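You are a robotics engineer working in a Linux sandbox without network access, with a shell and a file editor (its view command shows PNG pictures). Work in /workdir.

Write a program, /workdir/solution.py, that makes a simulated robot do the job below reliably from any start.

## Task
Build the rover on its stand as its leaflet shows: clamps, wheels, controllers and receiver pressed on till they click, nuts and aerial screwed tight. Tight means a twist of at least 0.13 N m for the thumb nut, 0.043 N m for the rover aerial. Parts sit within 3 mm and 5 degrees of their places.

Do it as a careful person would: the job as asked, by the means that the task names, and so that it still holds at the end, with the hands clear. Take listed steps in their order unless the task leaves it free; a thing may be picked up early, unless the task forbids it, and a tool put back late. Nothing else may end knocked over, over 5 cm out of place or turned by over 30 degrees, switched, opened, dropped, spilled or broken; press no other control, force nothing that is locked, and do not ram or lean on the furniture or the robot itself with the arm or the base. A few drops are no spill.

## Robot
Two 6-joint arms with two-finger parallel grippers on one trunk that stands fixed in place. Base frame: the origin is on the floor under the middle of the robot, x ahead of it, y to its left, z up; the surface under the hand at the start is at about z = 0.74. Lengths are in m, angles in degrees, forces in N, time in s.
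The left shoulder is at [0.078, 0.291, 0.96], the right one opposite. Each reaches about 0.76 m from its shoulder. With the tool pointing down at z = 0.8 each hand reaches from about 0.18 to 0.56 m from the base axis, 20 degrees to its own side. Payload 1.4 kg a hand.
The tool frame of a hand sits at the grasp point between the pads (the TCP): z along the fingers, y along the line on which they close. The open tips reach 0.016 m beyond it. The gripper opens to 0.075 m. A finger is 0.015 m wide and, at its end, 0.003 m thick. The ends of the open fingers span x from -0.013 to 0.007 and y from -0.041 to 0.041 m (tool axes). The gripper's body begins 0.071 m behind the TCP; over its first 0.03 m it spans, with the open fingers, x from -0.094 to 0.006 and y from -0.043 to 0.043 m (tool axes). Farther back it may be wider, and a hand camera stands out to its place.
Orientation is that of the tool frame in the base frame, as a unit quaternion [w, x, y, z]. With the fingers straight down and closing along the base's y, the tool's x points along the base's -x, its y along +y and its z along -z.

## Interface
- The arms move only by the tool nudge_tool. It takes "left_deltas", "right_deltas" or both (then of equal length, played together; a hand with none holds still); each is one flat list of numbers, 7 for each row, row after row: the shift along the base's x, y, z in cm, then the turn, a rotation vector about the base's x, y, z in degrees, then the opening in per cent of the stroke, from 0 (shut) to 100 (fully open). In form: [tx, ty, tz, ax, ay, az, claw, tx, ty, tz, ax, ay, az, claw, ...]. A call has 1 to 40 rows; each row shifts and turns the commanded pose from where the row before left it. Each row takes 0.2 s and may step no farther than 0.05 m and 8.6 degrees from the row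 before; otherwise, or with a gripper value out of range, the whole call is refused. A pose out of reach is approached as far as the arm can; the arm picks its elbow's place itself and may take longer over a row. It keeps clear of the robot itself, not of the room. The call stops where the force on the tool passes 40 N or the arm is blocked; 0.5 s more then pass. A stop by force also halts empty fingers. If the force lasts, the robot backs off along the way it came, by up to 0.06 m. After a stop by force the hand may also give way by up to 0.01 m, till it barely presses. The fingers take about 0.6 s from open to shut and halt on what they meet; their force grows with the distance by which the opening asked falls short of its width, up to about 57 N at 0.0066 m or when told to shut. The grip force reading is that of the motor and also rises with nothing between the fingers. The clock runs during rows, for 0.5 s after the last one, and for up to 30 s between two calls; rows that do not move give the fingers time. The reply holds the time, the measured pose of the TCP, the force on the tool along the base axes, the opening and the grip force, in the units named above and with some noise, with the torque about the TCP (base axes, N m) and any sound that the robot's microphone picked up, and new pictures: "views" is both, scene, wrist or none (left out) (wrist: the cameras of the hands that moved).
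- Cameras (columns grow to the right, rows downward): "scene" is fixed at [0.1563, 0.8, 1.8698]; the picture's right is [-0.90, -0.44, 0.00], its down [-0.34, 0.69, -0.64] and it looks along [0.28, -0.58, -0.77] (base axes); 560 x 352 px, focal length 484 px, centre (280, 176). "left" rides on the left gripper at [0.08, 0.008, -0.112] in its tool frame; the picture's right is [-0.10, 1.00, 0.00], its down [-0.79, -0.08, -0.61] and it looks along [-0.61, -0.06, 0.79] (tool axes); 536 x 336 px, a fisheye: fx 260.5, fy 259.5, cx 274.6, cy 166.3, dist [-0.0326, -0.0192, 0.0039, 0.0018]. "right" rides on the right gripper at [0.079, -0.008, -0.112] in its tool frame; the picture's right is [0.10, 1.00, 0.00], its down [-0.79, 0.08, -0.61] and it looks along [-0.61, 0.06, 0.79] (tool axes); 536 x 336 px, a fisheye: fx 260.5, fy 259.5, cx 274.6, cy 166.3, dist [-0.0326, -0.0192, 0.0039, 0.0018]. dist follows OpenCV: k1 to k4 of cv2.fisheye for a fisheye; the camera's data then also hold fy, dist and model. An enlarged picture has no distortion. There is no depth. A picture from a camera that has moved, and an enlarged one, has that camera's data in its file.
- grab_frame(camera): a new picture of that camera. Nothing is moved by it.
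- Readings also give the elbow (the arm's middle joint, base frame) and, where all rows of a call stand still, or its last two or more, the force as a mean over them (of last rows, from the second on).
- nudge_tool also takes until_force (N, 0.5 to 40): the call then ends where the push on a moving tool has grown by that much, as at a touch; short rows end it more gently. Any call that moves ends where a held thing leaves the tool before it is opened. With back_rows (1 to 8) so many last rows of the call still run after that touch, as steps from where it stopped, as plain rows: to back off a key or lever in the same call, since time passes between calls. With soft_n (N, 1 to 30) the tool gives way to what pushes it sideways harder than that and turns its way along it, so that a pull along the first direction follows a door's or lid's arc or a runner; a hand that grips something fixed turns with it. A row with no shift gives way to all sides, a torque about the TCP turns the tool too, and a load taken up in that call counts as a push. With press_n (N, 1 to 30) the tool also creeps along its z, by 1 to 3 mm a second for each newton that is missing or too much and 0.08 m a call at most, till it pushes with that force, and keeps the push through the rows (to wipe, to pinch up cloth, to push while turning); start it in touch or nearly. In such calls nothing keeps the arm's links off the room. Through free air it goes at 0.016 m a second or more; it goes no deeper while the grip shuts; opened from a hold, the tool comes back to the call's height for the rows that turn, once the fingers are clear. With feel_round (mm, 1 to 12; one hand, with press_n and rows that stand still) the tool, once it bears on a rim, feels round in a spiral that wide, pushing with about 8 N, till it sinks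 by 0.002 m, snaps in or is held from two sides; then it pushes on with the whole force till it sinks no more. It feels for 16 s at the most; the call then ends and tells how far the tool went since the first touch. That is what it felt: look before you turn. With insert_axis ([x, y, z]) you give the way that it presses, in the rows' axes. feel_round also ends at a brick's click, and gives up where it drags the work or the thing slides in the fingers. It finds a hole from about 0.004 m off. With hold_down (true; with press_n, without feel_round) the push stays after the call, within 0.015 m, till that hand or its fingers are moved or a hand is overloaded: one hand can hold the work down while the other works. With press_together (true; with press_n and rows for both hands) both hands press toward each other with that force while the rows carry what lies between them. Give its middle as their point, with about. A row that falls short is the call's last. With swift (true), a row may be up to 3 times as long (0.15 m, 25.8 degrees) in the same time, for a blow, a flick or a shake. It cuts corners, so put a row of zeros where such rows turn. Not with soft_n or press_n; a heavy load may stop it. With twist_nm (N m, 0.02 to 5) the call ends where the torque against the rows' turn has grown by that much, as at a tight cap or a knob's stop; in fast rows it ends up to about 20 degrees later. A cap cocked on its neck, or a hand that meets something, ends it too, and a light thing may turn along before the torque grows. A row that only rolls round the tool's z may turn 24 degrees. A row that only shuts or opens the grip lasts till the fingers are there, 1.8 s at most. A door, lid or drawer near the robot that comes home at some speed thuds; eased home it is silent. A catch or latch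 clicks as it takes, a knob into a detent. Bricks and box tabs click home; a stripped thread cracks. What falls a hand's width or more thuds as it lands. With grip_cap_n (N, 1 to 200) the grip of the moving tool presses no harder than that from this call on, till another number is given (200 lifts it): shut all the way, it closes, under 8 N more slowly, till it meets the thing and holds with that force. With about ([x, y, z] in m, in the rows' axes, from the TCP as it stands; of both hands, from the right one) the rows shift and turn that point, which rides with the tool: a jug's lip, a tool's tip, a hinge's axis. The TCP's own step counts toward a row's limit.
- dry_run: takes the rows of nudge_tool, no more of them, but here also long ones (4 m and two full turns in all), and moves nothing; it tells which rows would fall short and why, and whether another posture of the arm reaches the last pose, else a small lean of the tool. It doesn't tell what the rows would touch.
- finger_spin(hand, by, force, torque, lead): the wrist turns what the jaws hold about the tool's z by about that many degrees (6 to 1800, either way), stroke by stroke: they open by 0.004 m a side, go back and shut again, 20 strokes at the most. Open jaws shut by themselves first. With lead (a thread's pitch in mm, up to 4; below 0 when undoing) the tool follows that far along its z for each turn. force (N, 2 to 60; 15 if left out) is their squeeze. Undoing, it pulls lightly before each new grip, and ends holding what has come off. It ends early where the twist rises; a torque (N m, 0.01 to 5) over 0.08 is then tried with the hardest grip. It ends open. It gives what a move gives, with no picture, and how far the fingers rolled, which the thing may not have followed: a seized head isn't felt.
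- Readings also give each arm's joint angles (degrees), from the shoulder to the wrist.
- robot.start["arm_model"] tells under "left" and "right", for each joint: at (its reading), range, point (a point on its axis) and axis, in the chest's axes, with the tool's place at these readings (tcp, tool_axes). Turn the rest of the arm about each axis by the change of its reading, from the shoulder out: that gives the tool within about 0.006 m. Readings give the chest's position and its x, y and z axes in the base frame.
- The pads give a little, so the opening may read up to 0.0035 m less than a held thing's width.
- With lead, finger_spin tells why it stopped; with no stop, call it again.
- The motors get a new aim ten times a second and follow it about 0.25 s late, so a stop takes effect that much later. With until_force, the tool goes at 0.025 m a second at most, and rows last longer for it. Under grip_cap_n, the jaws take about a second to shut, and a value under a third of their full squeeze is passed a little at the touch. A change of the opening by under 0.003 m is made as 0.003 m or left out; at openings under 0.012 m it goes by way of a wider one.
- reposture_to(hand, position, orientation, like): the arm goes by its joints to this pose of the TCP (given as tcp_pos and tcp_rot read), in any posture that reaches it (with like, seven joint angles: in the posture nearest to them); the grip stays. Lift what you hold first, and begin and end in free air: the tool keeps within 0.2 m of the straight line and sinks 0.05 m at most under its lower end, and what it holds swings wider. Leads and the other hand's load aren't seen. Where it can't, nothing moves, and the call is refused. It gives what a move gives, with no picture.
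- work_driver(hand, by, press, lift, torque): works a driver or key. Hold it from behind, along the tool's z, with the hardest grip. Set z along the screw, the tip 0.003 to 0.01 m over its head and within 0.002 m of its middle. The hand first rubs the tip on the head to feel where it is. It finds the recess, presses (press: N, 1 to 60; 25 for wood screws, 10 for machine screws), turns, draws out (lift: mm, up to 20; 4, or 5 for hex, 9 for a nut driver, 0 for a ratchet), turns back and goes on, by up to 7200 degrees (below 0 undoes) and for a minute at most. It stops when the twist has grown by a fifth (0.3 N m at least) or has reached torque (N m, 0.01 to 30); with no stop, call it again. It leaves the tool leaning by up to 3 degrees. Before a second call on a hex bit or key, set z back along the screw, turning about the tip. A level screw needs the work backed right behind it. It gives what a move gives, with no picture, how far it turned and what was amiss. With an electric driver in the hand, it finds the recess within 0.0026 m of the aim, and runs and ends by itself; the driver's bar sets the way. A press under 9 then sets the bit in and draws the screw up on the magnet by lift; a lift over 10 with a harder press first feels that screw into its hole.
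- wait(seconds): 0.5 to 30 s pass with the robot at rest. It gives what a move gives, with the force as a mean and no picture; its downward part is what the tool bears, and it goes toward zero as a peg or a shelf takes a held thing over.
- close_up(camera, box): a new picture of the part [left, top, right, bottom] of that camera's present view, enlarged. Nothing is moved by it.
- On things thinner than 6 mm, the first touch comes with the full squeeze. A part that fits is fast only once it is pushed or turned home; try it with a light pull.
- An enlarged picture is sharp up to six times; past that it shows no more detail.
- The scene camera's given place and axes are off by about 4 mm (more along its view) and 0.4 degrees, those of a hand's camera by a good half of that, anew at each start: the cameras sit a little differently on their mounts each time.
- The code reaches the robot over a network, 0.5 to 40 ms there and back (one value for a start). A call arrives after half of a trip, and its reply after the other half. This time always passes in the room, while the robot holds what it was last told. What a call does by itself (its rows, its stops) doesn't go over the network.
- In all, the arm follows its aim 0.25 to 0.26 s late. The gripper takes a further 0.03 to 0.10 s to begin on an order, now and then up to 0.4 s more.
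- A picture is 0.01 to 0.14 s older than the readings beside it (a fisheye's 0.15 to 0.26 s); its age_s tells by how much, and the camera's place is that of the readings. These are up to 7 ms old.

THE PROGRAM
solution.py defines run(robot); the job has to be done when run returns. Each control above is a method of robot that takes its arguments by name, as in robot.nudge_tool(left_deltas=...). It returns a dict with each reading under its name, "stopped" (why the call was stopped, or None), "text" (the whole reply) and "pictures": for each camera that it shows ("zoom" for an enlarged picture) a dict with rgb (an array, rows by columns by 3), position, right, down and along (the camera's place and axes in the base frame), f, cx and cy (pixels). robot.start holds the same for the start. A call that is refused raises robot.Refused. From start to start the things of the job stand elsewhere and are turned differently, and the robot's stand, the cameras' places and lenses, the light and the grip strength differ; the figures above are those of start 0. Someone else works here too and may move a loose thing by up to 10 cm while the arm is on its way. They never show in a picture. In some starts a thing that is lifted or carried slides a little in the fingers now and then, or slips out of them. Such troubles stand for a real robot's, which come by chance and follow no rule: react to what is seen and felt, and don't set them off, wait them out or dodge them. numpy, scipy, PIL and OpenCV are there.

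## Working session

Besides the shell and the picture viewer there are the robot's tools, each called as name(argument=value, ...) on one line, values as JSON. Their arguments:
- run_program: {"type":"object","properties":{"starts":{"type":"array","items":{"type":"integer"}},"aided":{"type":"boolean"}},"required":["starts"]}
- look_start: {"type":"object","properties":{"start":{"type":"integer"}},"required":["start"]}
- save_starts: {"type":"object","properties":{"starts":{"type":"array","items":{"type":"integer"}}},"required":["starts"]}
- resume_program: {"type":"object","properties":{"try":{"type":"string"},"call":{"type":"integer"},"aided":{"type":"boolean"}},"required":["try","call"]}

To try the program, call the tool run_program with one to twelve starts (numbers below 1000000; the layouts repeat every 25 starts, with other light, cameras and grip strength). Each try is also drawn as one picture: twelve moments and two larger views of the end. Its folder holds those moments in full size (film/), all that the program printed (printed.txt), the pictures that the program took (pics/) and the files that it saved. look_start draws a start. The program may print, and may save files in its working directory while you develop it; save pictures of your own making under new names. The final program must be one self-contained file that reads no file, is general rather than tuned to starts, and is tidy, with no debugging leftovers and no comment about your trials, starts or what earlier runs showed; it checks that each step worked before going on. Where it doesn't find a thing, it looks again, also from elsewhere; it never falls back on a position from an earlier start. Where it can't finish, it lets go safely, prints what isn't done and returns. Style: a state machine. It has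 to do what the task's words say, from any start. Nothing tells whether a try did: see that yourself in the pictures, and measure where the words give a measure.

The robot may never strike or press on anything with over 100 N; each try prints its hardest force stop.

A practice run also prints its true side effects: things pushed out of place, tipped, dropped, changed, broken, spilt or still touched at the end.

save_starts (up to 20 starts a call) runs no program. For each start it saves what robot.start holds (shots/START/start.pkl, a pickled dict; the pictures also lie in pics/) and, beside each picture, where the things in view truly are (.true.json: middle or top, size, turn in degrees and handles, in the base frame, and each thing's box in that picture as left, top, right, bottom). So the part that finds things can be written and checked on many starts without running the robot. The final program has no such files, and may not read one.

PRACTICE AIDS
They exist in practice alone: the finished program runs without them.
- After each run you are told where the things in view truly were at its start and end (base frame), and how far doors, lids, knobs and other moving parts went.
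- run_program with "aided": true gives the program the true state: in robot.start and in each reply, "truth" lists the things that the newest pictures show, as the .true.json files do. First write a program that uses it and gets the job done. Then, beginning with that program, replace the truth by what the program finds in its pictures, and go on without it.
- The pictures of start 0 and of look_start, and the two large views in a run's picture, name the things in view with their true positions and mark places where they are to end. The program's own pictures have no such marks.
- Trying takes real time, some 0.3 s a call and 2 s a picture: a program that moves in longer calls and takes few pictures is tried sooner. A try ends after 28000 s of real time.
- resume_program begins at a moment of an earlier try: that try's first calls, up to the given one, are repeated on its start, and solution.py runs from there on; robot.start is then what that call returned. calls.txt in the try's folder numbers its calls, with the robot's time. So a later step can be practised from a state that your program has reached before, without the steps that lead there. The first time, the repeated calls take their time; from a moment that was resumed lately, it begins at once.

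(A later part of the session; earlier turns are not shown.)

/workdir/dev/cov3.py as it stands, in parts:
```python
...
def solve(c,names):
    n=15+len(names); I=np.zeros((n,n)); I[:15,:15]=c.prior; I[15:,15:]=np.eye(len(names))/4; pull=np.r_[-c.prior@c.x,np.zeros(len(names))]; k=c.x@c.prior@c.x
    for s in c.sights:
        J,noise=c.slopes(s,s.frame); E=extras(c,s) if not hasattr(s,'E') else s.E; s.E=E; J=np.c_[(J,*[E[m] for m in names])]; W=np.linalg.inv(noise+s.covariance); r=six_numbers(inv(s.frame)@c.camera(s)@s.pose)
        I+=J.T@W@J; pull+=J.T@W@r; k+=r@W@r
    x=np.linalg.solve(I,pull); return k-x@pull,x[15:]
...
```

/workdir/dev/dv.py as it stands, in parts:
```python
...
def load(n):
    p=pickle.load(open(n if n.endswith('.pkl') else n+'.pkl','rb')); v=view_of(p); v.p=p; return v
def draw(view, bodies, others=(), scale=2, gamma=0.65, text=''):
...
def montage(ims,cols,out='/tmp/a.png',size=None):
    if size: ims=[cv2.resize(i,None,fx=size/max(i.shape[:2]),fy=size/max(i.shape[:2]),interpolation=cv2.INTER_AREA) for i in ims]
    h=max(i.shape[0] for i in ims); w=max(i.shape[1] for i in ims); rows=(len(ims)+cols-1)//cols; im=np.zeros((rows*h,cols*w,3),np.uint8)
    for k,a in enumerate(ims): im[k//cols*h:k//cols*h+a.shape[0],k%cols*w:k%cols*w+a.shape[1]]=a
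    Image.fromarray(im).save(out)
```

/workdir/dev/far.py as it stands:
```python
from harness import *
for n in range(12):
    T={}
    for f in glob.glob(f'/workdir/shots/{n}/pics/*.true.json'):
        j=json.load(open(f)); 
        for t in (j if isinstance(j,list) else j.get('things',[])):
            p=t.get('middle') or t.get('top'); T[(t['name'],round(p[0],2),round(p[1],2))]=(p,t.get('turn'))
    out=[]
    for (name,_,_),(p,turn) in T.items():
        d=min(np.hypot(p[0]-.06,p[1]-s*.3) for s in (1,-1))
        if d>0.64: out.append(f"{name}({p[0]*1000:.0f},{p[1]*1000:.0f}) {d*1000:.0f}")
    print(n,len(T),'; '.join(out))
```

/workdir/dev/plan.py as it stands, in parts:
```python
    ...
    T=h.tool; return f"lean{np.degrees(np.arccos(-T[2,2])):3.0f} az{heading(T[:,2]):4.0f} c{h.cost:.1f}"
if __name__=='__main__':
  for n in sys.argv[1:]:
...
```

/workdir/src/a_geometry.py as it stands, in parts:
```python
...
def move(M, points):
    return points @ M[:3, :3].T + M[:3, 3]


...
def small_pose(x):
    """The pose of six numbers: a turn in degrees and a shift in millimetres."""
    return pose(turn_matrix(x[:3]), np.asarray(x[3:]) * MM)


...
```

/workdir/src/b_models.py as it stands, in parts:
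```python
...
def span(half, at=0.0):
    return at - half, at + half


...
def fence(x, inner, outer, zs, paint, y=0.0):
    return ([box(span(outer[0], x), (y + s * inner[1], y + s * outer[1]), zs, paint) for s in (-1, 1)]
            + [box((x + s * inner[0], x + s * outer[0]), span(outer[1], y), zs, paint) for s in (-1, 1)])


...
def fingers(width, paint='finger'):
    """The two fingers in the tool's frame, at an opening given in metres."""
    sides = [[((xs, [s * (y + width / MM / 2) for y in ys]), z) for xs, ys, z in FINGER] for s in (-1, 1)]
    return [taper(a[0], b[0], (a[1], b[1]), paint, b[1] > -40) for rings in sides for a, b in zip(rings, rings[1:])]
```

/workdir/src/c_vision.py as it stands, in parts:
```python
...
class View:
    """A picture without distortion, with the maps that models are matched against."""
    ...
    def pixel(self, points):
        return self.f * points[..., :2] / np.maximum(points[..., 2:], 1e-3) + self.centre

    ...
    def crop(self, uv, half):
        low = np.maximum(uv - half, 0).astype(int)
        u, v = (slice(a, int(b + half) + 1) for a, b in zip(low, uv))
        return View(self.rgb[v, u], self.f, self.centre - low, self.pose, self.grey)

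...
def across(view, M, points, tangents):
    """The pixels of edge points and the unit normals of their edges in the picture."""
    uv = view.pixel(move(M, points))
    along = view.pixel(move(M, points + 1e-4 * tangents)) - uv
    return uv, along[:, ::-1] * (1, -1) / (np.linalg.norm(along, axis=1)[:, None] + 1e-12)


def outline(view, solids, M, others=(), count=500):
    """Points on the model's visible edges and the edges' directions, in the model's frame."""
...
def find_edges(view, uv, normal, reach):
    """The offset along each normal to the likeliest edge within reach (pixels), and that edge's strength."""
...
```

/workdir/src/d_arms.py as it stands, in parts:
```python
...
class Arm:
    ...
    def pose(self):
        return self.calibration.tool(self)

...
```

```bash
cd /workdir/dev; sed -i "s/t.get('middle') or t.get('top'); /t.get('centre') or t.get('top'); /; s/t.get('turn')/t.get('yaw')/; s/{d\*1000:.0f}\")/{d*1000:.0f} y{turn}\")/" far.py; python far.py; grep -E "STROKE|ARC" /workdir/runs/015_start5/log.txt | cut -c1-250 | head -3; python - <<'E'
import json
j=json.load(open('/workdir/shots/3/pics/000_scene.true.json'))
for t in j['things']: print({k:v for k,v in t.items() if k!='box'})
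print(j.keys())
E
```

```text
0 16 rover deck(735,-522) 711 y-112.0; motor clamp(690,186) 640 y155.0; motor clamp(687,-171) 640 y-167.0; motor controller(705,-297) 645 y-41.0
1 16 motor clamp(743,216) 688 y-43.0
2 16 rover deck(738,-524) 714 y-142.0; motor controller(672,99) 644 y136.0; motor controller(709,-278) 649 y-32.0
3 16 
4 16 motor clamp(720,424) 672 y-152.0
5 16 motor clamp(670,104) 641 y-85.0
6 16 rover deck(627,-612) 647 y-95.0
7 16 
8 16 gear motor(670,26) 669 y120.0; motor controller(735,-99) 704 y-59.0
9 16 rover battery(742,-37) 731 y-6.0; motor controller(734,74) 711 y-112.0
10 16 rover battery(763,188) 712 y-165.0
11 16 rover deck(625,-665) 673 y-138.0
[129 221s] ARC right 15 3.99 [128, 109, 90, 70, 51, 33, 16, 1, -14, -27, -41, -53, -66, -78, -90]
[137 240s] STROKE 0 cap 8 w 19.2 8.1 at [-0.06  0.04 -0.06  0.03  1.19  4.27] end [ 0.6  -0.13  0.31 -0.04  3.48  3.  ] T [-0.01  0.04  0.02] [0.06 0.04 0.1 ] [-0.07  0.09  0.1 ] F [-1.4 -0.3  1.3] [10.3  2.8  1.6] None
[146 260s] STROKE 1 cap 8 w 18.9 10.7 at [-0.05  0.03  0.13 -0.33  0.16 -2.63] end [ 0.44  0.36  0.44 -0.36  2.25 -3.29] T [ 0.01 -0.03  0.01] [0.08 0.15 0.13] [-0.02 -0.03  0.07] F [12.4  3.3 -0.4] [4.  2.5 0.2] None
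{'name': 'gear motor', 'centre': [0.349, 0.1, 0.75], 'size': [0.02, 0.02, 0.057], 'yaw': 85.0, 'tilt': 90, 'foot_top_z': [0.74, 0.76]}
{'name': 'gear motor', 'centre': [0.387, -0.129, 0.75], 'size': [0.02, 0.02, 0.057], 'yaw': 82.0, 'tilt': 90, 'foot_top_z': [0.74, 0.76]}
{'name': 'gear motor', 'centre': [0.531, 0.198, 0.75], 'size': [0.02, 0.02, 0.057], 'yaw': 92.0, 'tilt': 90, 'foot_top_z': [0.74, 0.76]}
{'name': 'gear motor', 'centre': [0.47, -0.152, 0.75], 'size': [0.02, 0.02, 0.057], 'yaw': 60.0, 'tilt': 90, 'foot_top_z': [0.74, 0.76]}
{'name': 'rover battery', 'centre': [0.444, -0.048, 0.749], 'size': [0.035, 0.07, 0.019], 'yaw': -179.0, 'tilt': 0, 'foot_top_z': [0.74, 0.759]}
{'name': 'rover deck', 'centre': [0.492, -0.45, 0.747], 'size': [0.052, 0.176, 0.015], 'yaw': -154.0, 'tilt': 0, 'foot_top_z': [0.74, 0.755]}
{'name': 'rover wheel', 'centre': [0.617, 0.195, 0.772], 'size': [0.055, 0.055, 0.02], 'yaw': 136.0, 'tilt': 90, 'foot_top_z': [0.745, 0.8]}
{'name': 'rover wheel', 'centre': [0.483, -0.232, 0.772], 'size': [0.055, 0.055, 0.02], 'yaw': 104.0, 'tilt': 90, 'foot_top_z': [0.745, 0.8]}
{'name': 'rover wheel', 'centre': [0.597, 0.243, 0.772], 'size': [0.055, 0.055, 0.02], 'yaw': 136.0, 'tilt': 90, 'foot_top_z': [0.745, 0.8]}
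{'name': 'rover wheel', 'centre': [0.48, -0.284, 0.772], 'size': [0.055, 0.055, 0.02], 'yaw': 104.0, 'tilt': 90, 'foot_top_z': [0.745, 0.8]}
{'name': 'motor clamp', 'centre': [0.442, 0.224, 0.748], 'size': [0.076, 0.016, 0.021], 'yaw': -145.0, 'tilt': 90, 'foot_top_z': [0.74, 0.756]}
{'name': 'thumb nut', 'centre': [0.412, 0.044, 0.746], 'size': [0.02, 0.02, 0.013], 'yaw': 41.0, 'tilt': 0, 'foot_top_z': [0.74, 0.753]}
{'name': 'motor clamp', 'centre': [0.579, -0.237, 0.753], 'size': [0.076, 0.016, 0.021], 'yaw': 98.0, 'tilt': 90, 'foot_top_z': [0.745, 0.761]}
{'name': 'thumb nut', 'centre': [0.671, -0.315, 0.746], 'size': [0.02, 0.02, 0.013], 'yaw': 86.0, 'tilt': 0, 'foot_top_z': [0.74, 0.753]}
{'name': 'motor controller', 'centre': [0.644, -0.144, 0.748], 'size': [0.031, 0.022, 0.017], 'yaw': 145.0, 'tilt': 0, 'foot_top_z': [0.74, 0.757]}
{'name': 'motor controller', 'centre': [0.48, 0.115, 0.748], 'size': [0.031, 0.022, 0.017], 'yaw': -38.0, 'tilt': 0, 'foot_top_z': [0.74, 0.757]}
dict_keys(['time_s', 'things'])
```

```bash
cd /workdir; grep -ho '"name": "[^"]*"' shots/*/pics/*.true.json | sort | uniq -c; grep -ho '{"name": "[^"]*\(receiver\|aerial\)[^}]*}' shots/*/pics/*.true.json | head -5; grep -E "receiver|controller" runs/015_start8/log.txt | cut -c1-260 | tail -40; ls runs/015_start8/tr | grep -E "receiver|controller" | grep jpg | tr '\n' ' '
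```

```text
    144 "name": "gear motor"
     72 "name": "motor clamp"
     72 "name": "motor controller"
     36 "name": "rover battery"
     36 "name": "rover deck"
    144 "name": "rover wheel"
     72 "name": "thumb nut"
[150 258s] ROUTE controller right 26.9 False 0.78 [ 485.09 -198.21  739.98] 0.19
[152 263s]   see receiver found 0.94 surprise 1.2 moved [ 0.03  0.08 -3.69 -0.64  2.78  0.71]
[152 263s]   see controller found 0.0 surprise 0.0 moved [0. 0. 0. 0. 0. 0.]
[152 263s]   see controller found 0.74 surprise 0.5 moved [-0.05  0.01  3.08 -1.79 -2.07  0.21]
[155 267s]   see controller found 0.92 surprise 0.4 moved [ 0.14 -0.01 -0.53 -0.61 -0.27  0.16]
d_arms.Trouble: the fingers missed the controller
[161 275s] ROUTE controller right 26.9 False 0.77 [ 482.69 -200.56  740.16] 0.26
[163 277s]   see controller found 0.0 surprise 0.0 moved [0. 0. 0. 0. 0. 0.]
[163 277s]   see controller found 0.75 surprise 0.4 moved [-0.06 -0.15  0.54  0.64  0.38 -0.1 ]
[166 281s]   see controller found 0.93 surprise 0.5 moved [ 0.2  -0.13 -0.4  -0.22  0.27  0.16]
d_arms.Trouble: the fingers missed the controller
[172 289s] ROUTE receiver left 34.0 True 0.89 [547.41 300.97 740.71] 1.45
[175 298s]   see receiver found 0.86 surprise 23.7 moved [ 1.14 -0.77  2.9  -1.48  4.96  3.37]
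[178 302s]   see receiver found 0.86 surprise 18.9 moved [ 1.24 -0.58  0.14  0.72  0.19  3.66]
[185 310s]   see receiver found 0.83 surprise 0.5 moved [-0.05 -0.08  0.11 -0.05  0.31  0.41]
[187 316s]   see receiver found 0.83 surprise 1.1 moved [ 0.08  0.07  0.08  0.03 -0.95  0.33]
[194 325s] ROUTE receiver right 34.0 False 0.87 [441.48  27.18 742.18] 0.08
[197 334s]   see receiver found 0.86 surprise 17.4 moved [-1.4   0.01  0.19  2.11  1.11  1.46]
[200 337s]   see receiver found 0.82 surprise 17.6 moved [ 1.16  0.18 -0.13 -0.39 -0.43  2.62]
[208 346s]   see receiver found 0.83 surprise 3.6 moved [ 0.09  0.16  0.11 -0.09 -1.    1.54]
[210 350s]   see receiver found 0.82 surprise 4.7 moved [ 0.12  3.68 -0.07 -2.38 -0.08  0.27]
[212 353s]   see receiver found 0.91 surprise 4.7 moved [-0.12 -2.63  0.13 -0.27  0.18  1.79]
[222 366s]   see receiver found 0.83 surprise 4.8 moved [-0.01 -0.85  0.01  1.78 -0.14 -1.36]
[234 382s]   see receiver found 0.53 surprise 5.4 moved [-0.12  0.63  0.05  1.86 -0.37  6.28]
[234 382s] RESULT receiver [-0.14  1.42  0.2  -4.86 -0.52  4.99] 0.53
[244 396s]   see receiver found 0.67 surprise 31.5 moved [-0.54  9.71 -0.52 -3.73 -0.73  5.21]
[244 396s] RESULT receiver [-0.54  9.71 -0.52 -3.73 -0.73  5.21] 0.67
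0152_controller.jpg 0152_receiver.jpg 0155_controller.jpg 0163_controller.jpg 0166_controller.jpg 0175_receiver.jpg 0178_receiver.jpg 0185_receiver.jpg 0187_receiver.jpg 0197_receiver.jpg 0200_receiver.jpg 0208_receiver.jpg 0210_receiver.jpg 0212_receiver.jpg 0222_receiver.jpg 0234_receiver.jpg 0244_receiver.jpg 
```

```bash
cd /workdir/dev; python - <<'E'
from dv import *
ims=[]
for n in ('0178_receiver','0200_receiver','0212_receiver','0155_controller'):
    p=pickle.load(open(f'/workdir/runs/015_start8/tr/{n}.pkl','rb')); v=View(p['rgb'],p['f'],p['centre'],p['pose'])
    ims.append(draw(v,[(MODELS[n[5:]],p['fit'])],scale=2,gamma=0.5)); print(p['rgb'].shape)
montage(ims,2,size=800)
E
```

```text
(536, 536, 3)
(536, 536, 3)
(536, 536, 3)
(536, 536, 3)
```

View /tmp/a.png

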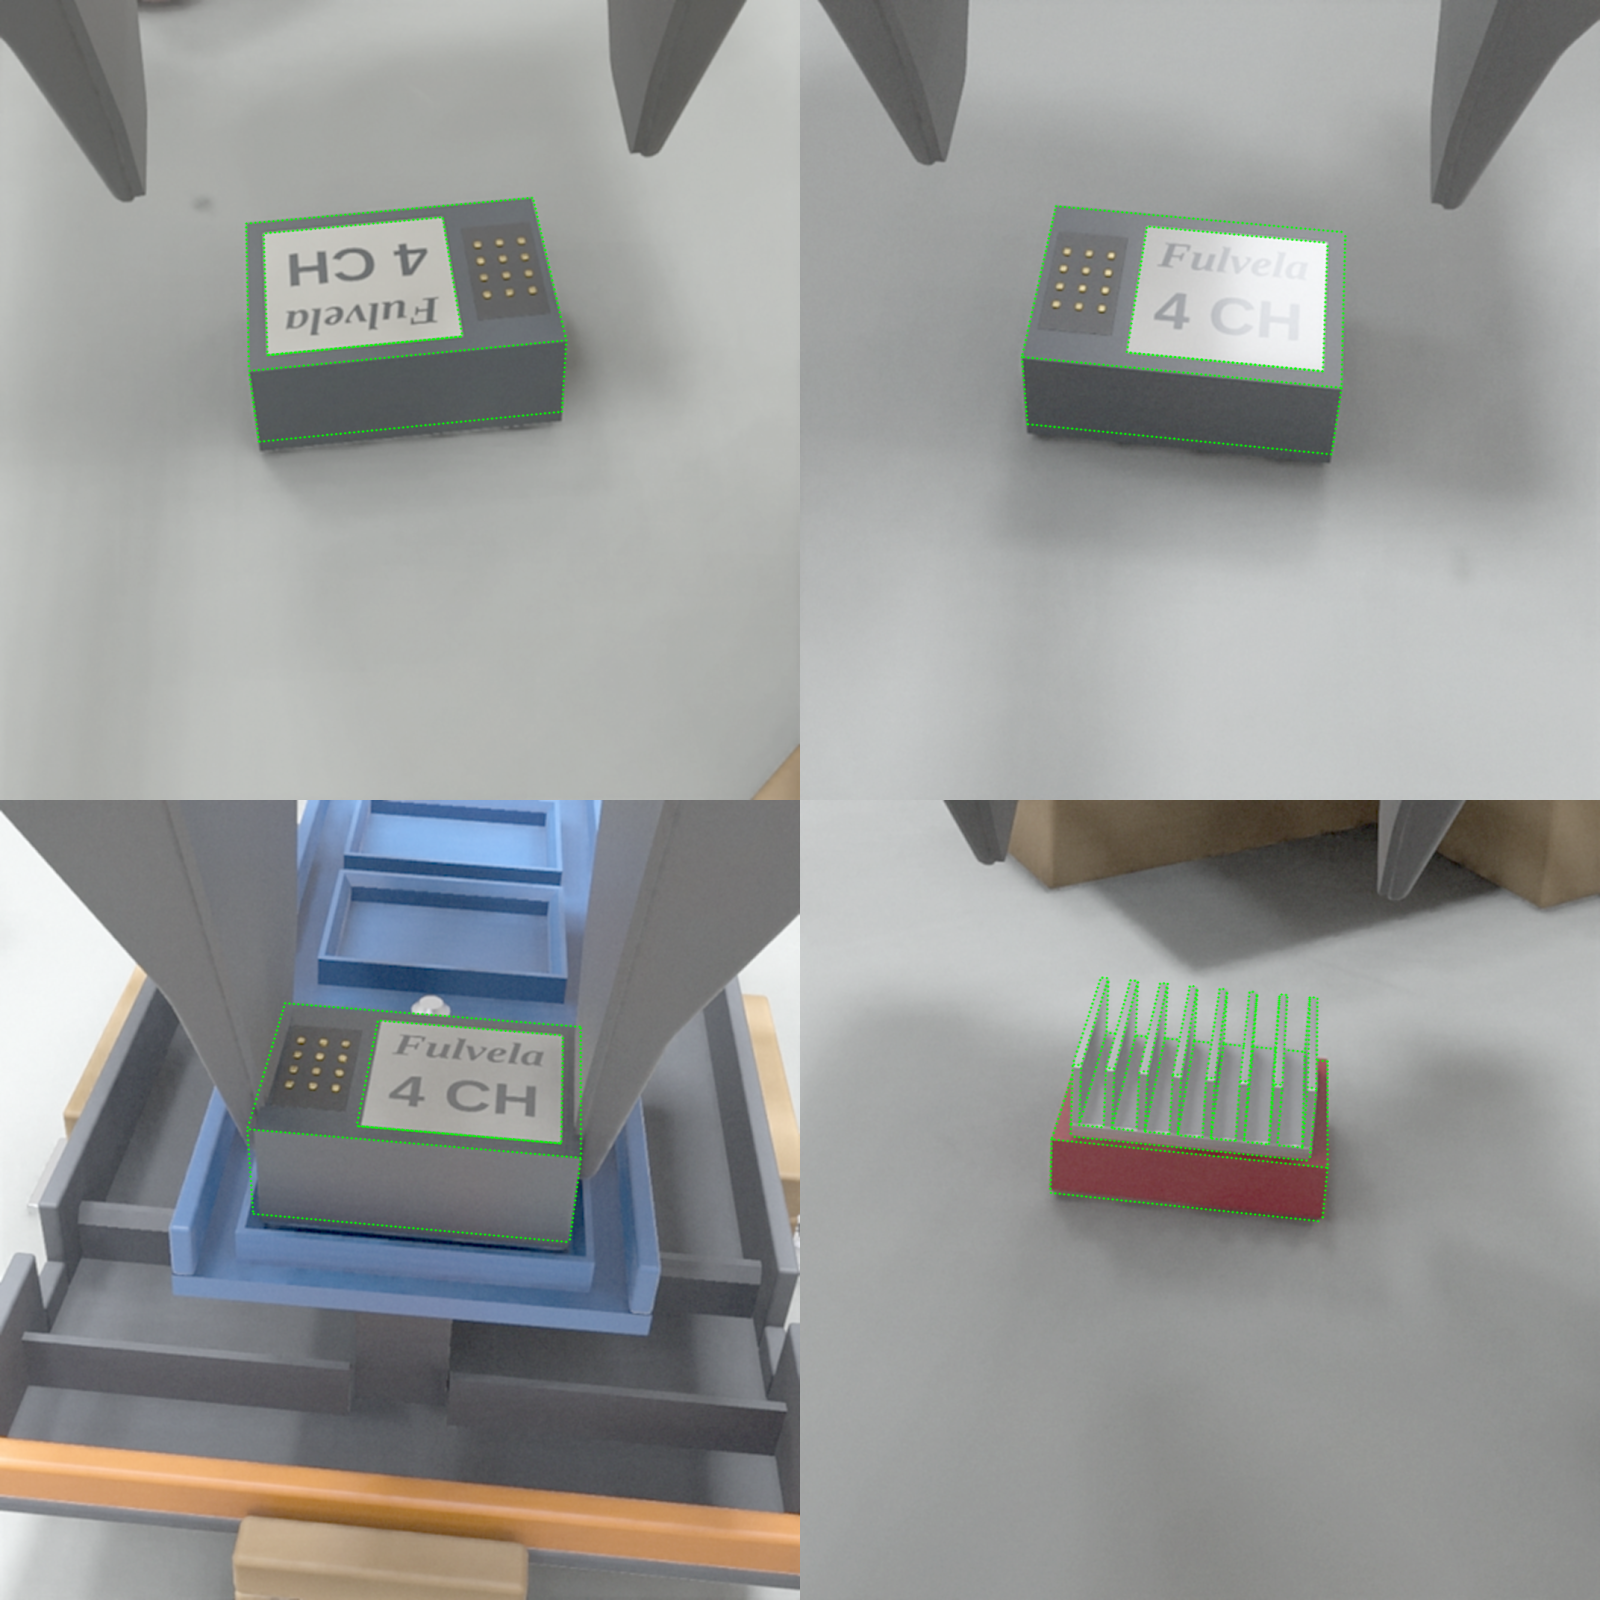

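```bash
cd /workdir/dev; python - <<'E'
from dv import *
ims=[]
for n in ('0178_receiver','0185_receiver','0208_receiver','0187_receiver'):
    p=pickle.load(open(f'/workdir/runs/015_start8/tr/{n}.pkl','rb')); v=View(p['rgb'],p['f'],p['centre'],p['pose'])
    uv=v.pixel(p['fit'][:3,3]); c=v.crop(uv,150); im=cv2.resize((255*(c.rgb/255.)**0.45).astype(np.uint8),None,fx=2.5,fy=2.5,interpolation=cv2.INTER_CUBIC)[::-1,::-1]
    ims.append(im); print(n, v.f/p['fit'][2,3]*MM,'px/mm', np.degrees(np.arccos(abs((v.pose@p['fit'])[:3,2]@(v.pose[:3,:3]@p['fit'][:3,3])/np.linalg.norm(p['fit'][:3,3])))))
montage(ims,2,size=750)
E
cat meas.py | head -80
```

```text
0178_receiver 5.707894637835584 px/mm 39.05945921018947
0185_receiver 7.639288089216611 px/mm 45.59696526473541
0208_receiver 7.742447230211697 px/mm 45.24691351783301
0187_receiver 7.663041968048919 px/mm 45.70577926121163
from ex import *
from vis import *
def D(x): return T(rotm(x[:3]),np.array(x[3:])/1000)
def shift_search(v,solids,M,R=60,others=()):
    pts,n,_=outline(v,solids,M,others,6); uv=v.pixel(move(M,pts))
    t=cv2.GaussianBlur(v.tone,(0,0),1.5); gx=cv2.Sobel(t,-1,1,0)/4; gy=cv2.Sobel(t,-1,0,1)/4
    maps=[np.minimum(np.linalg.norm(gx*np.cos(a)+gy*np.sin(a),axis=2),0.7)-np.minimum(np.linalg.norm(gy*np.cos(a)-gx*np.sin(a),axis=2),0.7) for a in np.arange(8)*np.pi/8]
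    maps=np.pad(np.array(maps),((0,0),(R+1,R+1),(R+1,R+1)))
    k=np.round(np.arctan2(n[:,1],n[:,0])/np.pi*8).astype(int)%8; S=0
    for (a,b),kk in zip(np.round(uv).astype(int),k): S=S+maps[kk,b+1:b+2*R+2,a+1:a+2*R+2]
    j,i=np.unravel_index(S.argmax(),S.shape)
    return np.array([i-R,j-R]),S.max()/len(uv)
def coarse(v,solids,M,R=60,yaws=(0,),tilts=((0,0),),scales=(1,),others=()):
    best=None
    for y in yaws:
      for tl in tilts:
       for sc in scales:
        M2=M@T(rz(y)@rx(tl[0])@ry(tl[1])); M2[:3,3]*=sc
        d,s=shift_search(v,solids,M2,R,others)
        if best is None or s>best[0]:
            M2[:2,3]+=d*M2[2,3]/v.f; best=(s,M2)
    return best[1]
def joint_fit(model,par,free,views,Ms,reaches=(8,6,4,3,3,2,2,2),group=None,rot_prior=10,par_prior=1.0,others=None,quiet=False):
    par=dict(par); p0=dict(par); Ms=[m.copy() for m in Ms]; group=group or list(range(len(views))); G=max(group)+1; nf=len(free)
    for reach in reaches:
        sol=model(par); alt=[model({**par,k:par[k]+0.01}) for k in free]
        H=np.zeros((nf+6*G,)*2); b=np.zeros(nf+6*G); stats=[]
        for vi,(v,M,g) in enumerate(zip(views,Ms,group)):
            pts,n,_,(ids,t)=outline(v,sol,M,others[vi] if others else (),5,True); uv=v.pixel(move(M,pts))
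            off,st=find_edges(v,uv,n,reach)
            w=np.clip(st/0.6,0,1)**2/(1+(off/(reach/3))**2)**2
            J=np.zeros((len(pts),nf+6*G))
            for k,a in enumerate(alt):
                P=np.array([a[i].v[j]*(1-tt)+a[i].v[l]*tt for (i,j,l),tt in zip(ids,t)])
                J[:,k]=((v.pixel(move(M,P))-uv)*n).sum(1)/0.01
            for k in range(6):
                J[:,nf+6*g+k]=((v.pixel(move(M@D(np.eye(6)[k]*0.01),pts))-uv)*n).sum(1)/0.01
            H+=J.T@(J*w[:,None])*0.3; b+=J.T@(w*off)*0.3; stats.append((len(pts),round(float(np.mean((abs(off)<1.2)&(st>0.25))),2)))
        for k,f in enumerate(free): H[k,k]+=1/par_prior**2; b[k]+=(p0[f]-par[f])/par_prior**2
        H[nf:,nf:]+=np.diag([1/rot_prior**2]*3+[1/100]*3)[np.ix_(np.arange(6*G)%6,np.arange(6*G)%6)]*np.eye(6*G)
        x=np.linalg.solve(H,b)
        for k,f in enumerate(free): par[f]+=x[k]
        Ms=[M@D(x[nf+6*g:nf+6*g+6]) for M,g in zip(Ms,group)]
    sd=np.sqrt(np.diag(np.linalg.inv(H)))
    if not quiet: print(" ".join("%s=%.2f"%(f,par[f]) for k,f in enumerate(free)),[s[1] for s in stats])
    return par,Ms
def load(n):
    p=pickle.load(open(n+'.pkl','rb')); v=View(p); v.p=p; return v
def montage(ims,cols,out='/tmp/a.png',size=None):
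    if size: ims=[cv2.resize(i,None,fx=size/max(i.shape[:2]),fy=size/max(i.shape[:2]),interpolation=cv2.INTER_AREA) for i in ims]
    h=max(i.shape[0] for i in ims); w=max(i.shape[1] for i in ims); rows=(len(ims)+cols-1)//cols; im=np.zeros((rows*h,cols*w,3),np.uint8)
    for k,a in enumerate(ims): im[k//cols*h:k//cols*h+a.shape[0],k%cols*w:k%cols*w+a.shape[1]]=a
    Image.fromarray(im).save(out)
from scipy.optimize import least_squares
def manual(par,free,obs,Ms):
    """obs: (view, group, expr, u, v) with flipped pixel coordinates"""
    def res(x):
        p={**par,**dict(zip(free,x))}; r=[(x[i]-par[k])*0.1 for i,k in enumerate(free)]
        for v,g,ex,a,b in obs:
            M=Ms[g]@D(x[len(free)+6*g:][:6]); r+=list(v.pixel(move(M,np.array(eval(ex,{},p))/1000))-(535-a%536,535-b%536))
        return np.r_[r,x[len(free):]*0.02]
    s=least_squares(res,np.r_[[par[k] for k in free],np.zeros(6*len(Ms))]); print('rms',np.sqrt(np.mean(s.fun**2)),dict(zip(free,np.round(s.x,1).tolist())))
    return {**par,**dict(zip(free,s.x))},[M@D(s.x[len(free)+6*g:][:6]) for g,M in enumerate(Ms)]
def auto(model,par,fixed,names,W,yaws=range(-9,10,3),R=130,pp=1.5):
    views=[load(n) for n in names]; Ms=[]
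    for v in views:
        t=v.p['tool']; best=None
        M=inv(t@T(t[:3,:3].T@ry(-5)@t[:3,:3])@inv(t)@v.pose)@W
        M=coarse(v,model(par),M,R,yaws=yaws,tilts=[(a,b) for a in (-5,0,5) for b in (-5,0,5)],scales=(0.93,1,1.07))
        _,(M,)=joint_fit(model,par,[],[v],[M],(14,12,10,8,6,5),rot_prior=2,quiet=True); Ms.append(M)
    par,Ms=joint_fit(model,par,[k for k in par if k not in fixed],views,Ms,(16,14,12,10,8,8,6,6,5,4,4,3,3,3,2,2,2),par_prior=pp,rot_prior=2)
    return par,[draw(v,[(model(par),M)]) for v,M in zip(views,Ms)]
```

View /tmp/a.png

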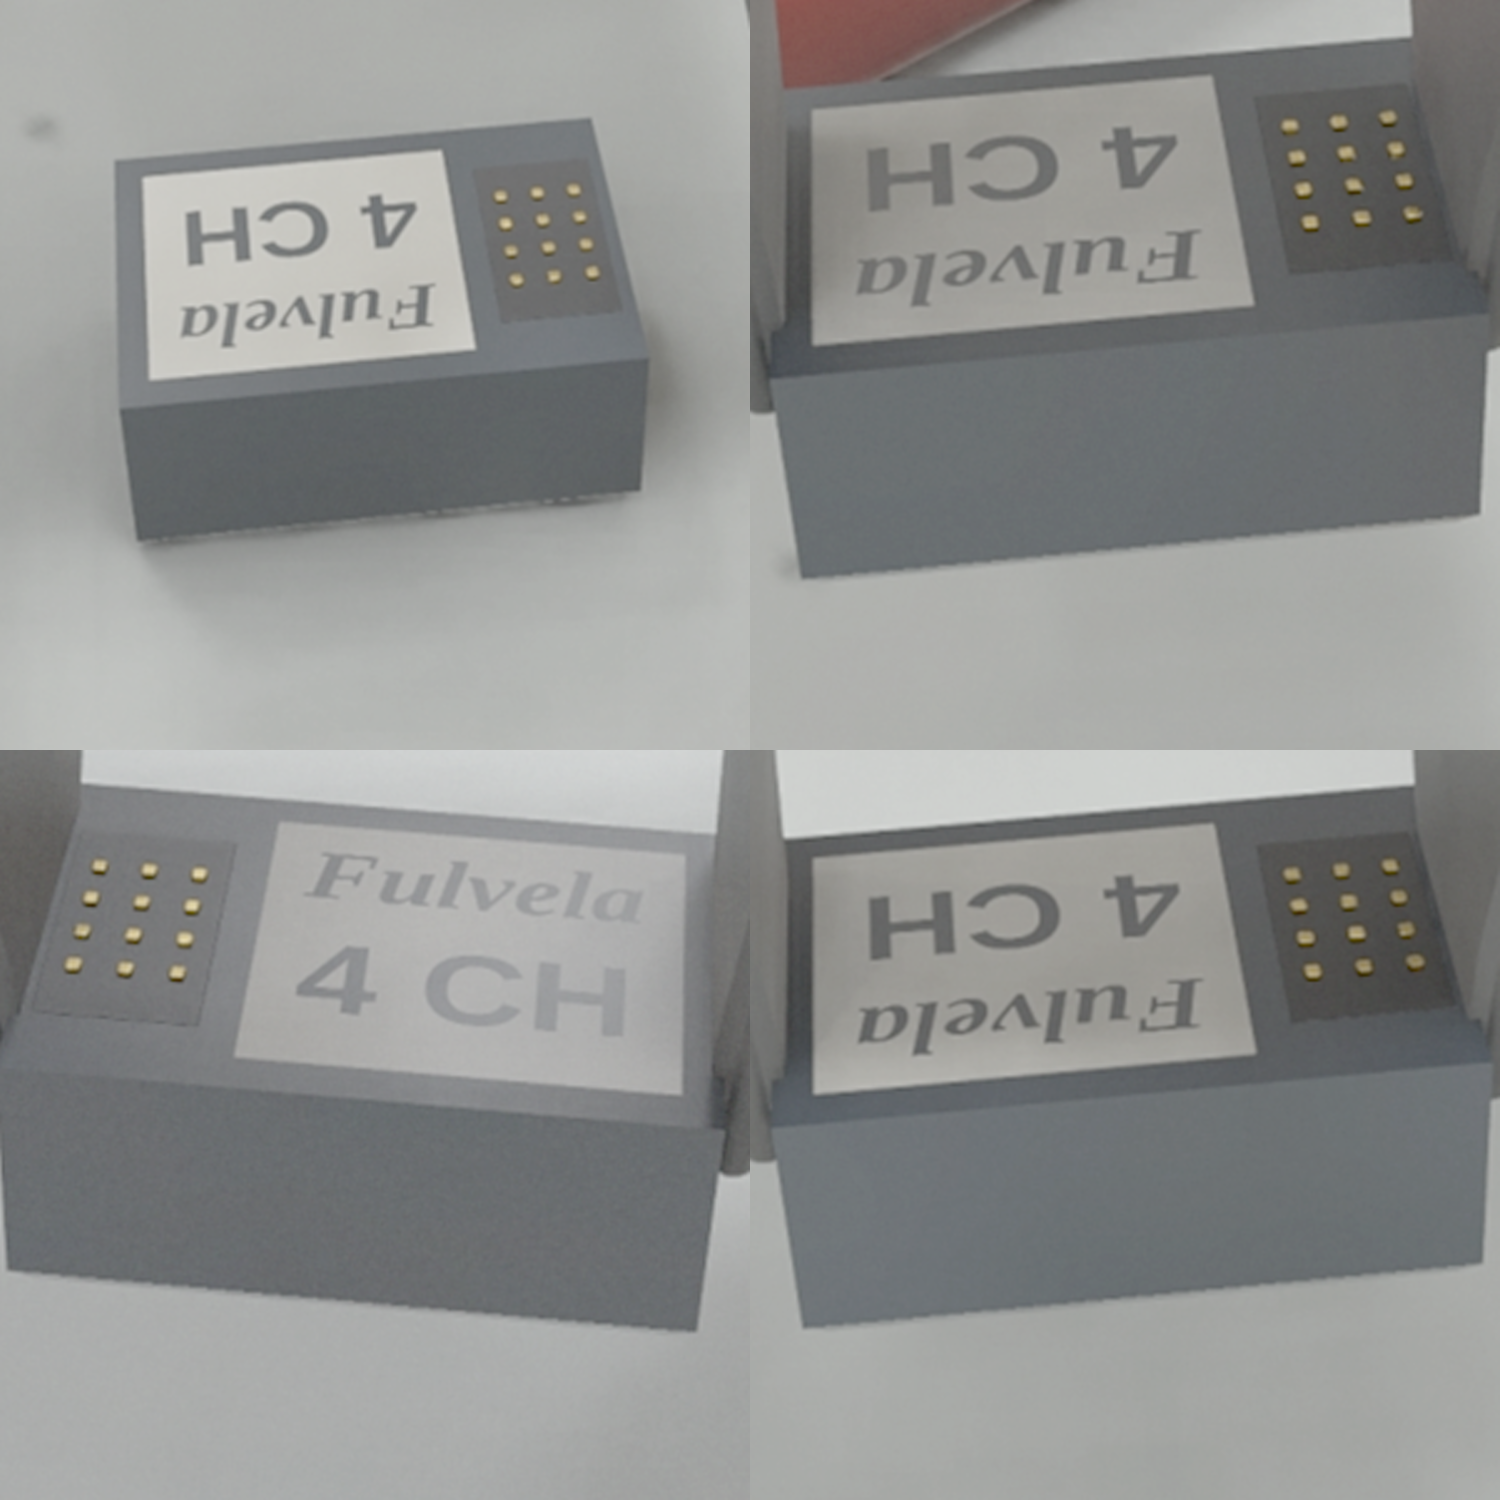

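```bash
cd /workdir/dev; cat ../shots/*/pics/*scene.true.json | grep -o '"name": "[^"]*", "centre": [^]]*], "size": [^]]*]' | sed 's/"centre": [^]]*],//' | sort | uniq -c; ls ../runs/*/tr/*receiver.pkl | sed 's/.*runs.//' | tr '\n' ' '
cat > dims.py <<'E'
from dv import *
from scipy.optimize import minimize
def dims(files,model,par,spread=2.0):
    """fit model dimensions + poses by edges"""
    V=[pickle.load(open(f,'rb')) for f in files]; views=[View(p['rgb'],p['f'],p['centre'],p['pose']) for p in V]; Ms=[p['fit'] for p in V]
    oth=[[(fingers(round(p['width'],4)),p['tool'])] for p in V]
    par=np.array(par,float); p0=par.copy(); n=len(par)
    for reach in (12,10,8,6,4,3,3,2,2):
        H=np.zeros((n+6*len(V),)*2); b=np.zeros(len(H)); S=model(*par); fs=[]
        for k,(v,M) in enumerate(zip(views,Ms)):
            pts,tan=outline(v,S,M,oth[k]); uv,nor=across(v,M,pts,tan); off,st=find_edges(v,uv,nor,reach)
            # locate each point on an edge
            E=[(i,e[0],e[1]) for i,s in enumerate(S) for e in s.edges]; A=np.array([S[i].corners[a] for i,a,c in E]); B=np.array([S[i].corners[c] for i,a,c in E])
            t=np.clip(((pts[:,None]-A)*(B-A)).sum(2)/((B-A)**2).sum(1),0,1); d=np.linalg.norm(pts[:,None]-A-t[...,None]*(B-A),axis=2); e=d.argmin(1); t=t[np.arange(len(e)),e][:,None]
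            J=np.zeros((len(pts),len(H)))
            for j in range(n):
                S2=model(*(par+np.eye(n)[j]*.01)); A2=np.array([S2[i].corners[a] for i,a,c in E]); B2=np.array([S2[i].corners[c] for i,a,c in E])
                J[:,j]=((v.pixel(move(M,pts+(A2-A)[e]*(1-t)+(B2-B)[e]*t))-uv)*nor).sum(1)/.01
            for j in range(6): J[:,n+6*k+j]=((v.pixel(move(M@small_pose(np.eye(6)[j]*.01),pts))-uv)*nor).sum(1)/.01
            w=np.minimum(st/.6,1)**2/(1+(2.5*off/reach)**2)**2; H+=J.T@(J*w[:,None]); b+=J.T@(w*off); fs.append(round(np.mean((abs(off)<1.2)&(st>.25)),2))
        H[:n,:n]+=np.eye(n)/spread**2; b[:n]+=(p0-par)/spread**2; H[n:,n:]+=np.eye(len(H)-n)*.3
        x=np.linalg.solve(H,b); par+=x[:n]; Ms=[M@small_pose(x[n+6*k:n+6*k+6]) for k,M in enumerate(Ms)]
    print(par,fs,[round((v.pose@M)[2,3]*1000,1) for v,M in zip(views,Ms)]); return par
if __name__=='__main__':
  rxm=lambda y,h,a,b,c:[box(span(17),span(y),(12.3-h,12.3),'dark'),box((a,b),span(c),(12.3,12.32),'white')]
  for r in sorted(set(f.split('/')[3] for f in glob.glob('/workdir/runs/*/tr/*receiver.pkl'))):
    print(r,end=' '); fl=sorted(glob.glob(f'/workdir/runs/{r}/tr/*receiver.pkl'))[:8]
    try: dims(fl,rxm,[10.75,13.5,-15,6,8.9])
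    except Exception as e: print(e)
E
python dims.py
```

```text
     48 "name": "gear motor",  "size": [0.02, 0.02, 0.057]
     24 "name": "motor clamp",  "size": [0.076, 0.016, 0.021]
     24 "name": "motor controller",  "size": [0.031, 0.022, 0.017]
     12 "name": "rover battery",  "size": [0.035, 0.07, 0.019]
     12 "name": "rover deck",  "size": [0.052, 0.176, 0.015]
     48 "name": "rover wheel",  "size": [0.055, 0.055, 0.02]
     24 "name": "thumb nut",  "size": [0.02, 0.02, 0.013]
013_start5/tr/0047_receiver.pkl 015_start4/tr/0056_receiver.pkl 015_start5/tr/0230_receiver.pkl 015_start8/tr/0152_receiver.pkl 015_start8/tr/0175_receiver.pkl 015_start8/tr/0178_receiver.pkl 015_start8/tr/0185_receiver.pkl 015_start8/tr/0187_receiver.pkl 015_start8/tr/0197_receiver.pkl 015_start8/tr/0200_receiver.pkl 015_start8/tr/0208_receiver.pkl 015_start8/tr/0210_receiver.pkl 015_start8/tr/0212_receiver.pkl 015_start8/tr/0222_receiver.pkl 015_start8/tr/0234_receiver.pkl 015_start8/tr/0244_receiver.pkl 013_start5 [ 11.1   13.97 -14.99   6.2    9.32] [np.float64(0.9)] [np.float64(742.6)]
015_start4 [ 11.23  14.   -17.01   5.75   9.28] [np.float64(1.0)] [np.float64(740.5)]
015_start5 [ 11.28  14.14 -14.91   6.16   9.45] [np.float64(0.92)] [np.float64(740.4)]
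015_start8 [ 11.03  13.66 -15.05   6.04   9.05] [np.float64(0.94), np.float64(1.0), np.float64(1.0), np.float64(0.99), np.float64(1.0), np.float64(0.98), np.float64(0.88), np.float64(0.99)] [np.float64(740.9), np.float64(742.6), np.float64(743.2), np.float64(786.7), np.float64(780.9), np.float64(743.3), np.float64(742.5), np.float64(788.0)]
```

```bash
cd /workdir/dev; grep -h " grip " ../runs/015*/log.txt | awk '{print $6,$4}' | sort | uniq | tr '\n' ';'; ls ../runs/015_start[258]/tr/*deck.pkl | wc -l; cat > dims2.py <<'E'
from dims import *
def deck(hx,hy,wy,wh,c1,c2,cix,ciy,cw,ch,r,rix,riy,rw,post):
    return [box(span(hx), span(hy), (0, 3), 'blue'),*[box(span(hx), (s*wy, s*hy), (3, wh), 'blue') for s in (-1, 1)],
      *fence(c1,(cix,ciy),(cix+cw,ciy+cw),(3,ch),'blue'),*fence(c2,(cix,ciy),(cix+cw,ciy+cw),(3,ch),'blue'),*fence(r,(rix,riy),(rix+rw,riy+rw),(3,ch),'blue'),
      rod(6.5,(3,8.2),'brass',MAST,6),rod(2.5,(8.2,13.2),'steel',MAST)]
for r in (2,5,8):
    fl=sorted(glob.glob(f'/workdir/runs/015_start{r}/tr/*deck.pkl'))[:9]
    if fl: dims(fl,lambda *a:deck(88,*a,43.55),[26.05,23.8,9.45,15.7,-15.3,10.9,15.9,2.16,7.4,-71.4,10.9,17.4,2.16],0.5)
ct=lambda y,h,sx,sy,h2,h3:[box(span(15.5),span(y),(0,h),'red'),box(span(sx),span(sy),(h,h2),'steel'),*[box(span(0.47,(sx-.47)/3.5*k),span(sy),(h2,h3),'steel') for k in np.arange(-3.5,4)]]
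fl=[f'/workdir/runs/015_start8/tr/{n}_controller.pkl' for n in ('0155','0166','0163')]
dims(fl,ct,[10.7,7.1,13.45,9.8,8.7,16.4],0.5)
E
python dims2.py 2>&1 | sed 's/np.float64//g'
```

```text
19.6 18.6;20.0 19.2;20.0 19.4;26.9 29.5;34.0 32.8;34.0 32.9;34.8 34.2;5.0 3.8;5.0 3.9;5.0 4.0;5.0 5.9;5.0 6.0;52.1 51.0;52.1 51.1;80
[ 26.16  23.78   9.89  16.09 -15.83  11.49  16.25   1.72   7.17 -72.19  11.58  17.9    1.53] [(0.76)] [(742.3)]
[ 26.2   23.93   9.37  15.97 -16.07  12.98  18.28   0.02   7.16 -71.34  10.8   17.42   2.32] [(0.92), (0.74), (0.8), (0.79), (0.87), (0.82), (0.8), (0.77), (0.73)] [(743.9), (743.2), (781.9), (779.6), (739.5), (739.6), (783.5), (848.5), (819.4)]
[ 26.61  24.42   7.84  16.51 -15.73  12.17  18.26   0.05   6.96 -71.62  11.54  18.72   1.  ] [(0.91), (0.84), (0.75), (0.76), (0.79), (0.76), (0.62), (0.6), (0.65)] [(739.4), (740.7), (782.8), (778.0), (738.9), (741.1), (783.0), (849.3), (820.4)]
[10.19  7.48 13.45 10.18  8.8  16.26] [(0.9), (0.95), (0.83)] [(740.0), (740.1), (739.9)]
```

```bash
cd /workdir/dev; sed -i 's/def dims(files,model,par,spread=2.0):/def dims(files,model,par,spread=2.0,reaches=(12,10,8,6,4,3,3,2,2)):/; s/for reach in (12,10,8,6,4,3,3,2,2):/for reach in reaches:/' dims.py; cat > dims2.py <<'E'
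from dims import *
def deck(hx,hy,wy,wh,c1,c2,cix,ciy,cw,ch,r,rix,riy,mast):
    return [box(span(hx), span(hy), (0, 3), 'blue'),*[box(span(hx), (s*wy, s*hy), (3, wh), 'blue') for s in (-1, 1)],
      *fence(c1,(cix,ciy),(cix+cw,ciy+cw),(3,ch),'blue'),*fence(c2,(cix,ciy),(cix+cw,ciy+cw),(3,ch),'blue'),*fence(r,(rix,riy),(rix+cw,riy+cw),(3,ch),'blue'),
      rod(6.5,(3,8.2),'brass',mast,6),rod(2.5,(8.2,13.2),'steel',mast)]
for r in (5,8):
    fl=sorted(glob.glob(f'/workdir/runs/015_start{r}/tr/*deck.pkl'))[:(9 if r==5 else 22)]
    if fl: dims(fl,lambda *a:deck(88,*a),[26.05,23.8,9.45,15.7,-15.3,10.9,15.9,2.16,7.4,-71.4,10.9,17.4,72.8],0.3,(4,3,3,3,3,2,2,2))
ims=[]
for f in sorted(glob.glob('/workdir/runs/015_start8/tr/*deck.pkl'))[-6:-2]:
    p=pickle.load(open(f,'rb')); v=View(p['rgb'],p['f'],p['centre'],p['pose']); ims.append(draw(v,[(MODELS['deck'],p['fit'])],[(fingers(round(p['width'],4)),p['tool'])],scale=2,gamma=0.7,text=f[-14:]))
montage(ims,2,size=850)
E
python dims2.py 2>&1 | sed 's/np.float64//g'
```

```text
[ 25.96  23.7    9.44  15.93 -15.94  11.23  15.76   2.34   7.2  -71.47  10.71  17.21  73.15] [(0.86), (0.74), (0.83), (0.82), (0.8), (0.81), (0.79), (0.79), (0.75)] [(743.7), (743.9), (782.4), (780.2), (741.0), (740.5), (784.1), (849.1), (820.0)]
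[ 25.88  23.61   9.72  15.97 -15.86  11.4   15.8    2.2    7.38 -71.41  10.81  17.25  73.09] [(0.71), (0.76), (0.76), (0.75), (0.8), (0.77), (0.66), (0.77), (0.66), (0.75), (0.78), (0.78), (0.78), (0.76), (0.64), (0.59), (0.35), (0.69), (0.76), (0.67)] [(742.3), (742.2), (783.7), (779.4), (742.1), (742.5), (783.8), (849.9), (821.1), (817.2), (818.1), (816.5), (806.4), (806.6), (806.8), (806.5), (806.5), (806.7), (806.7), (807.4)]
```

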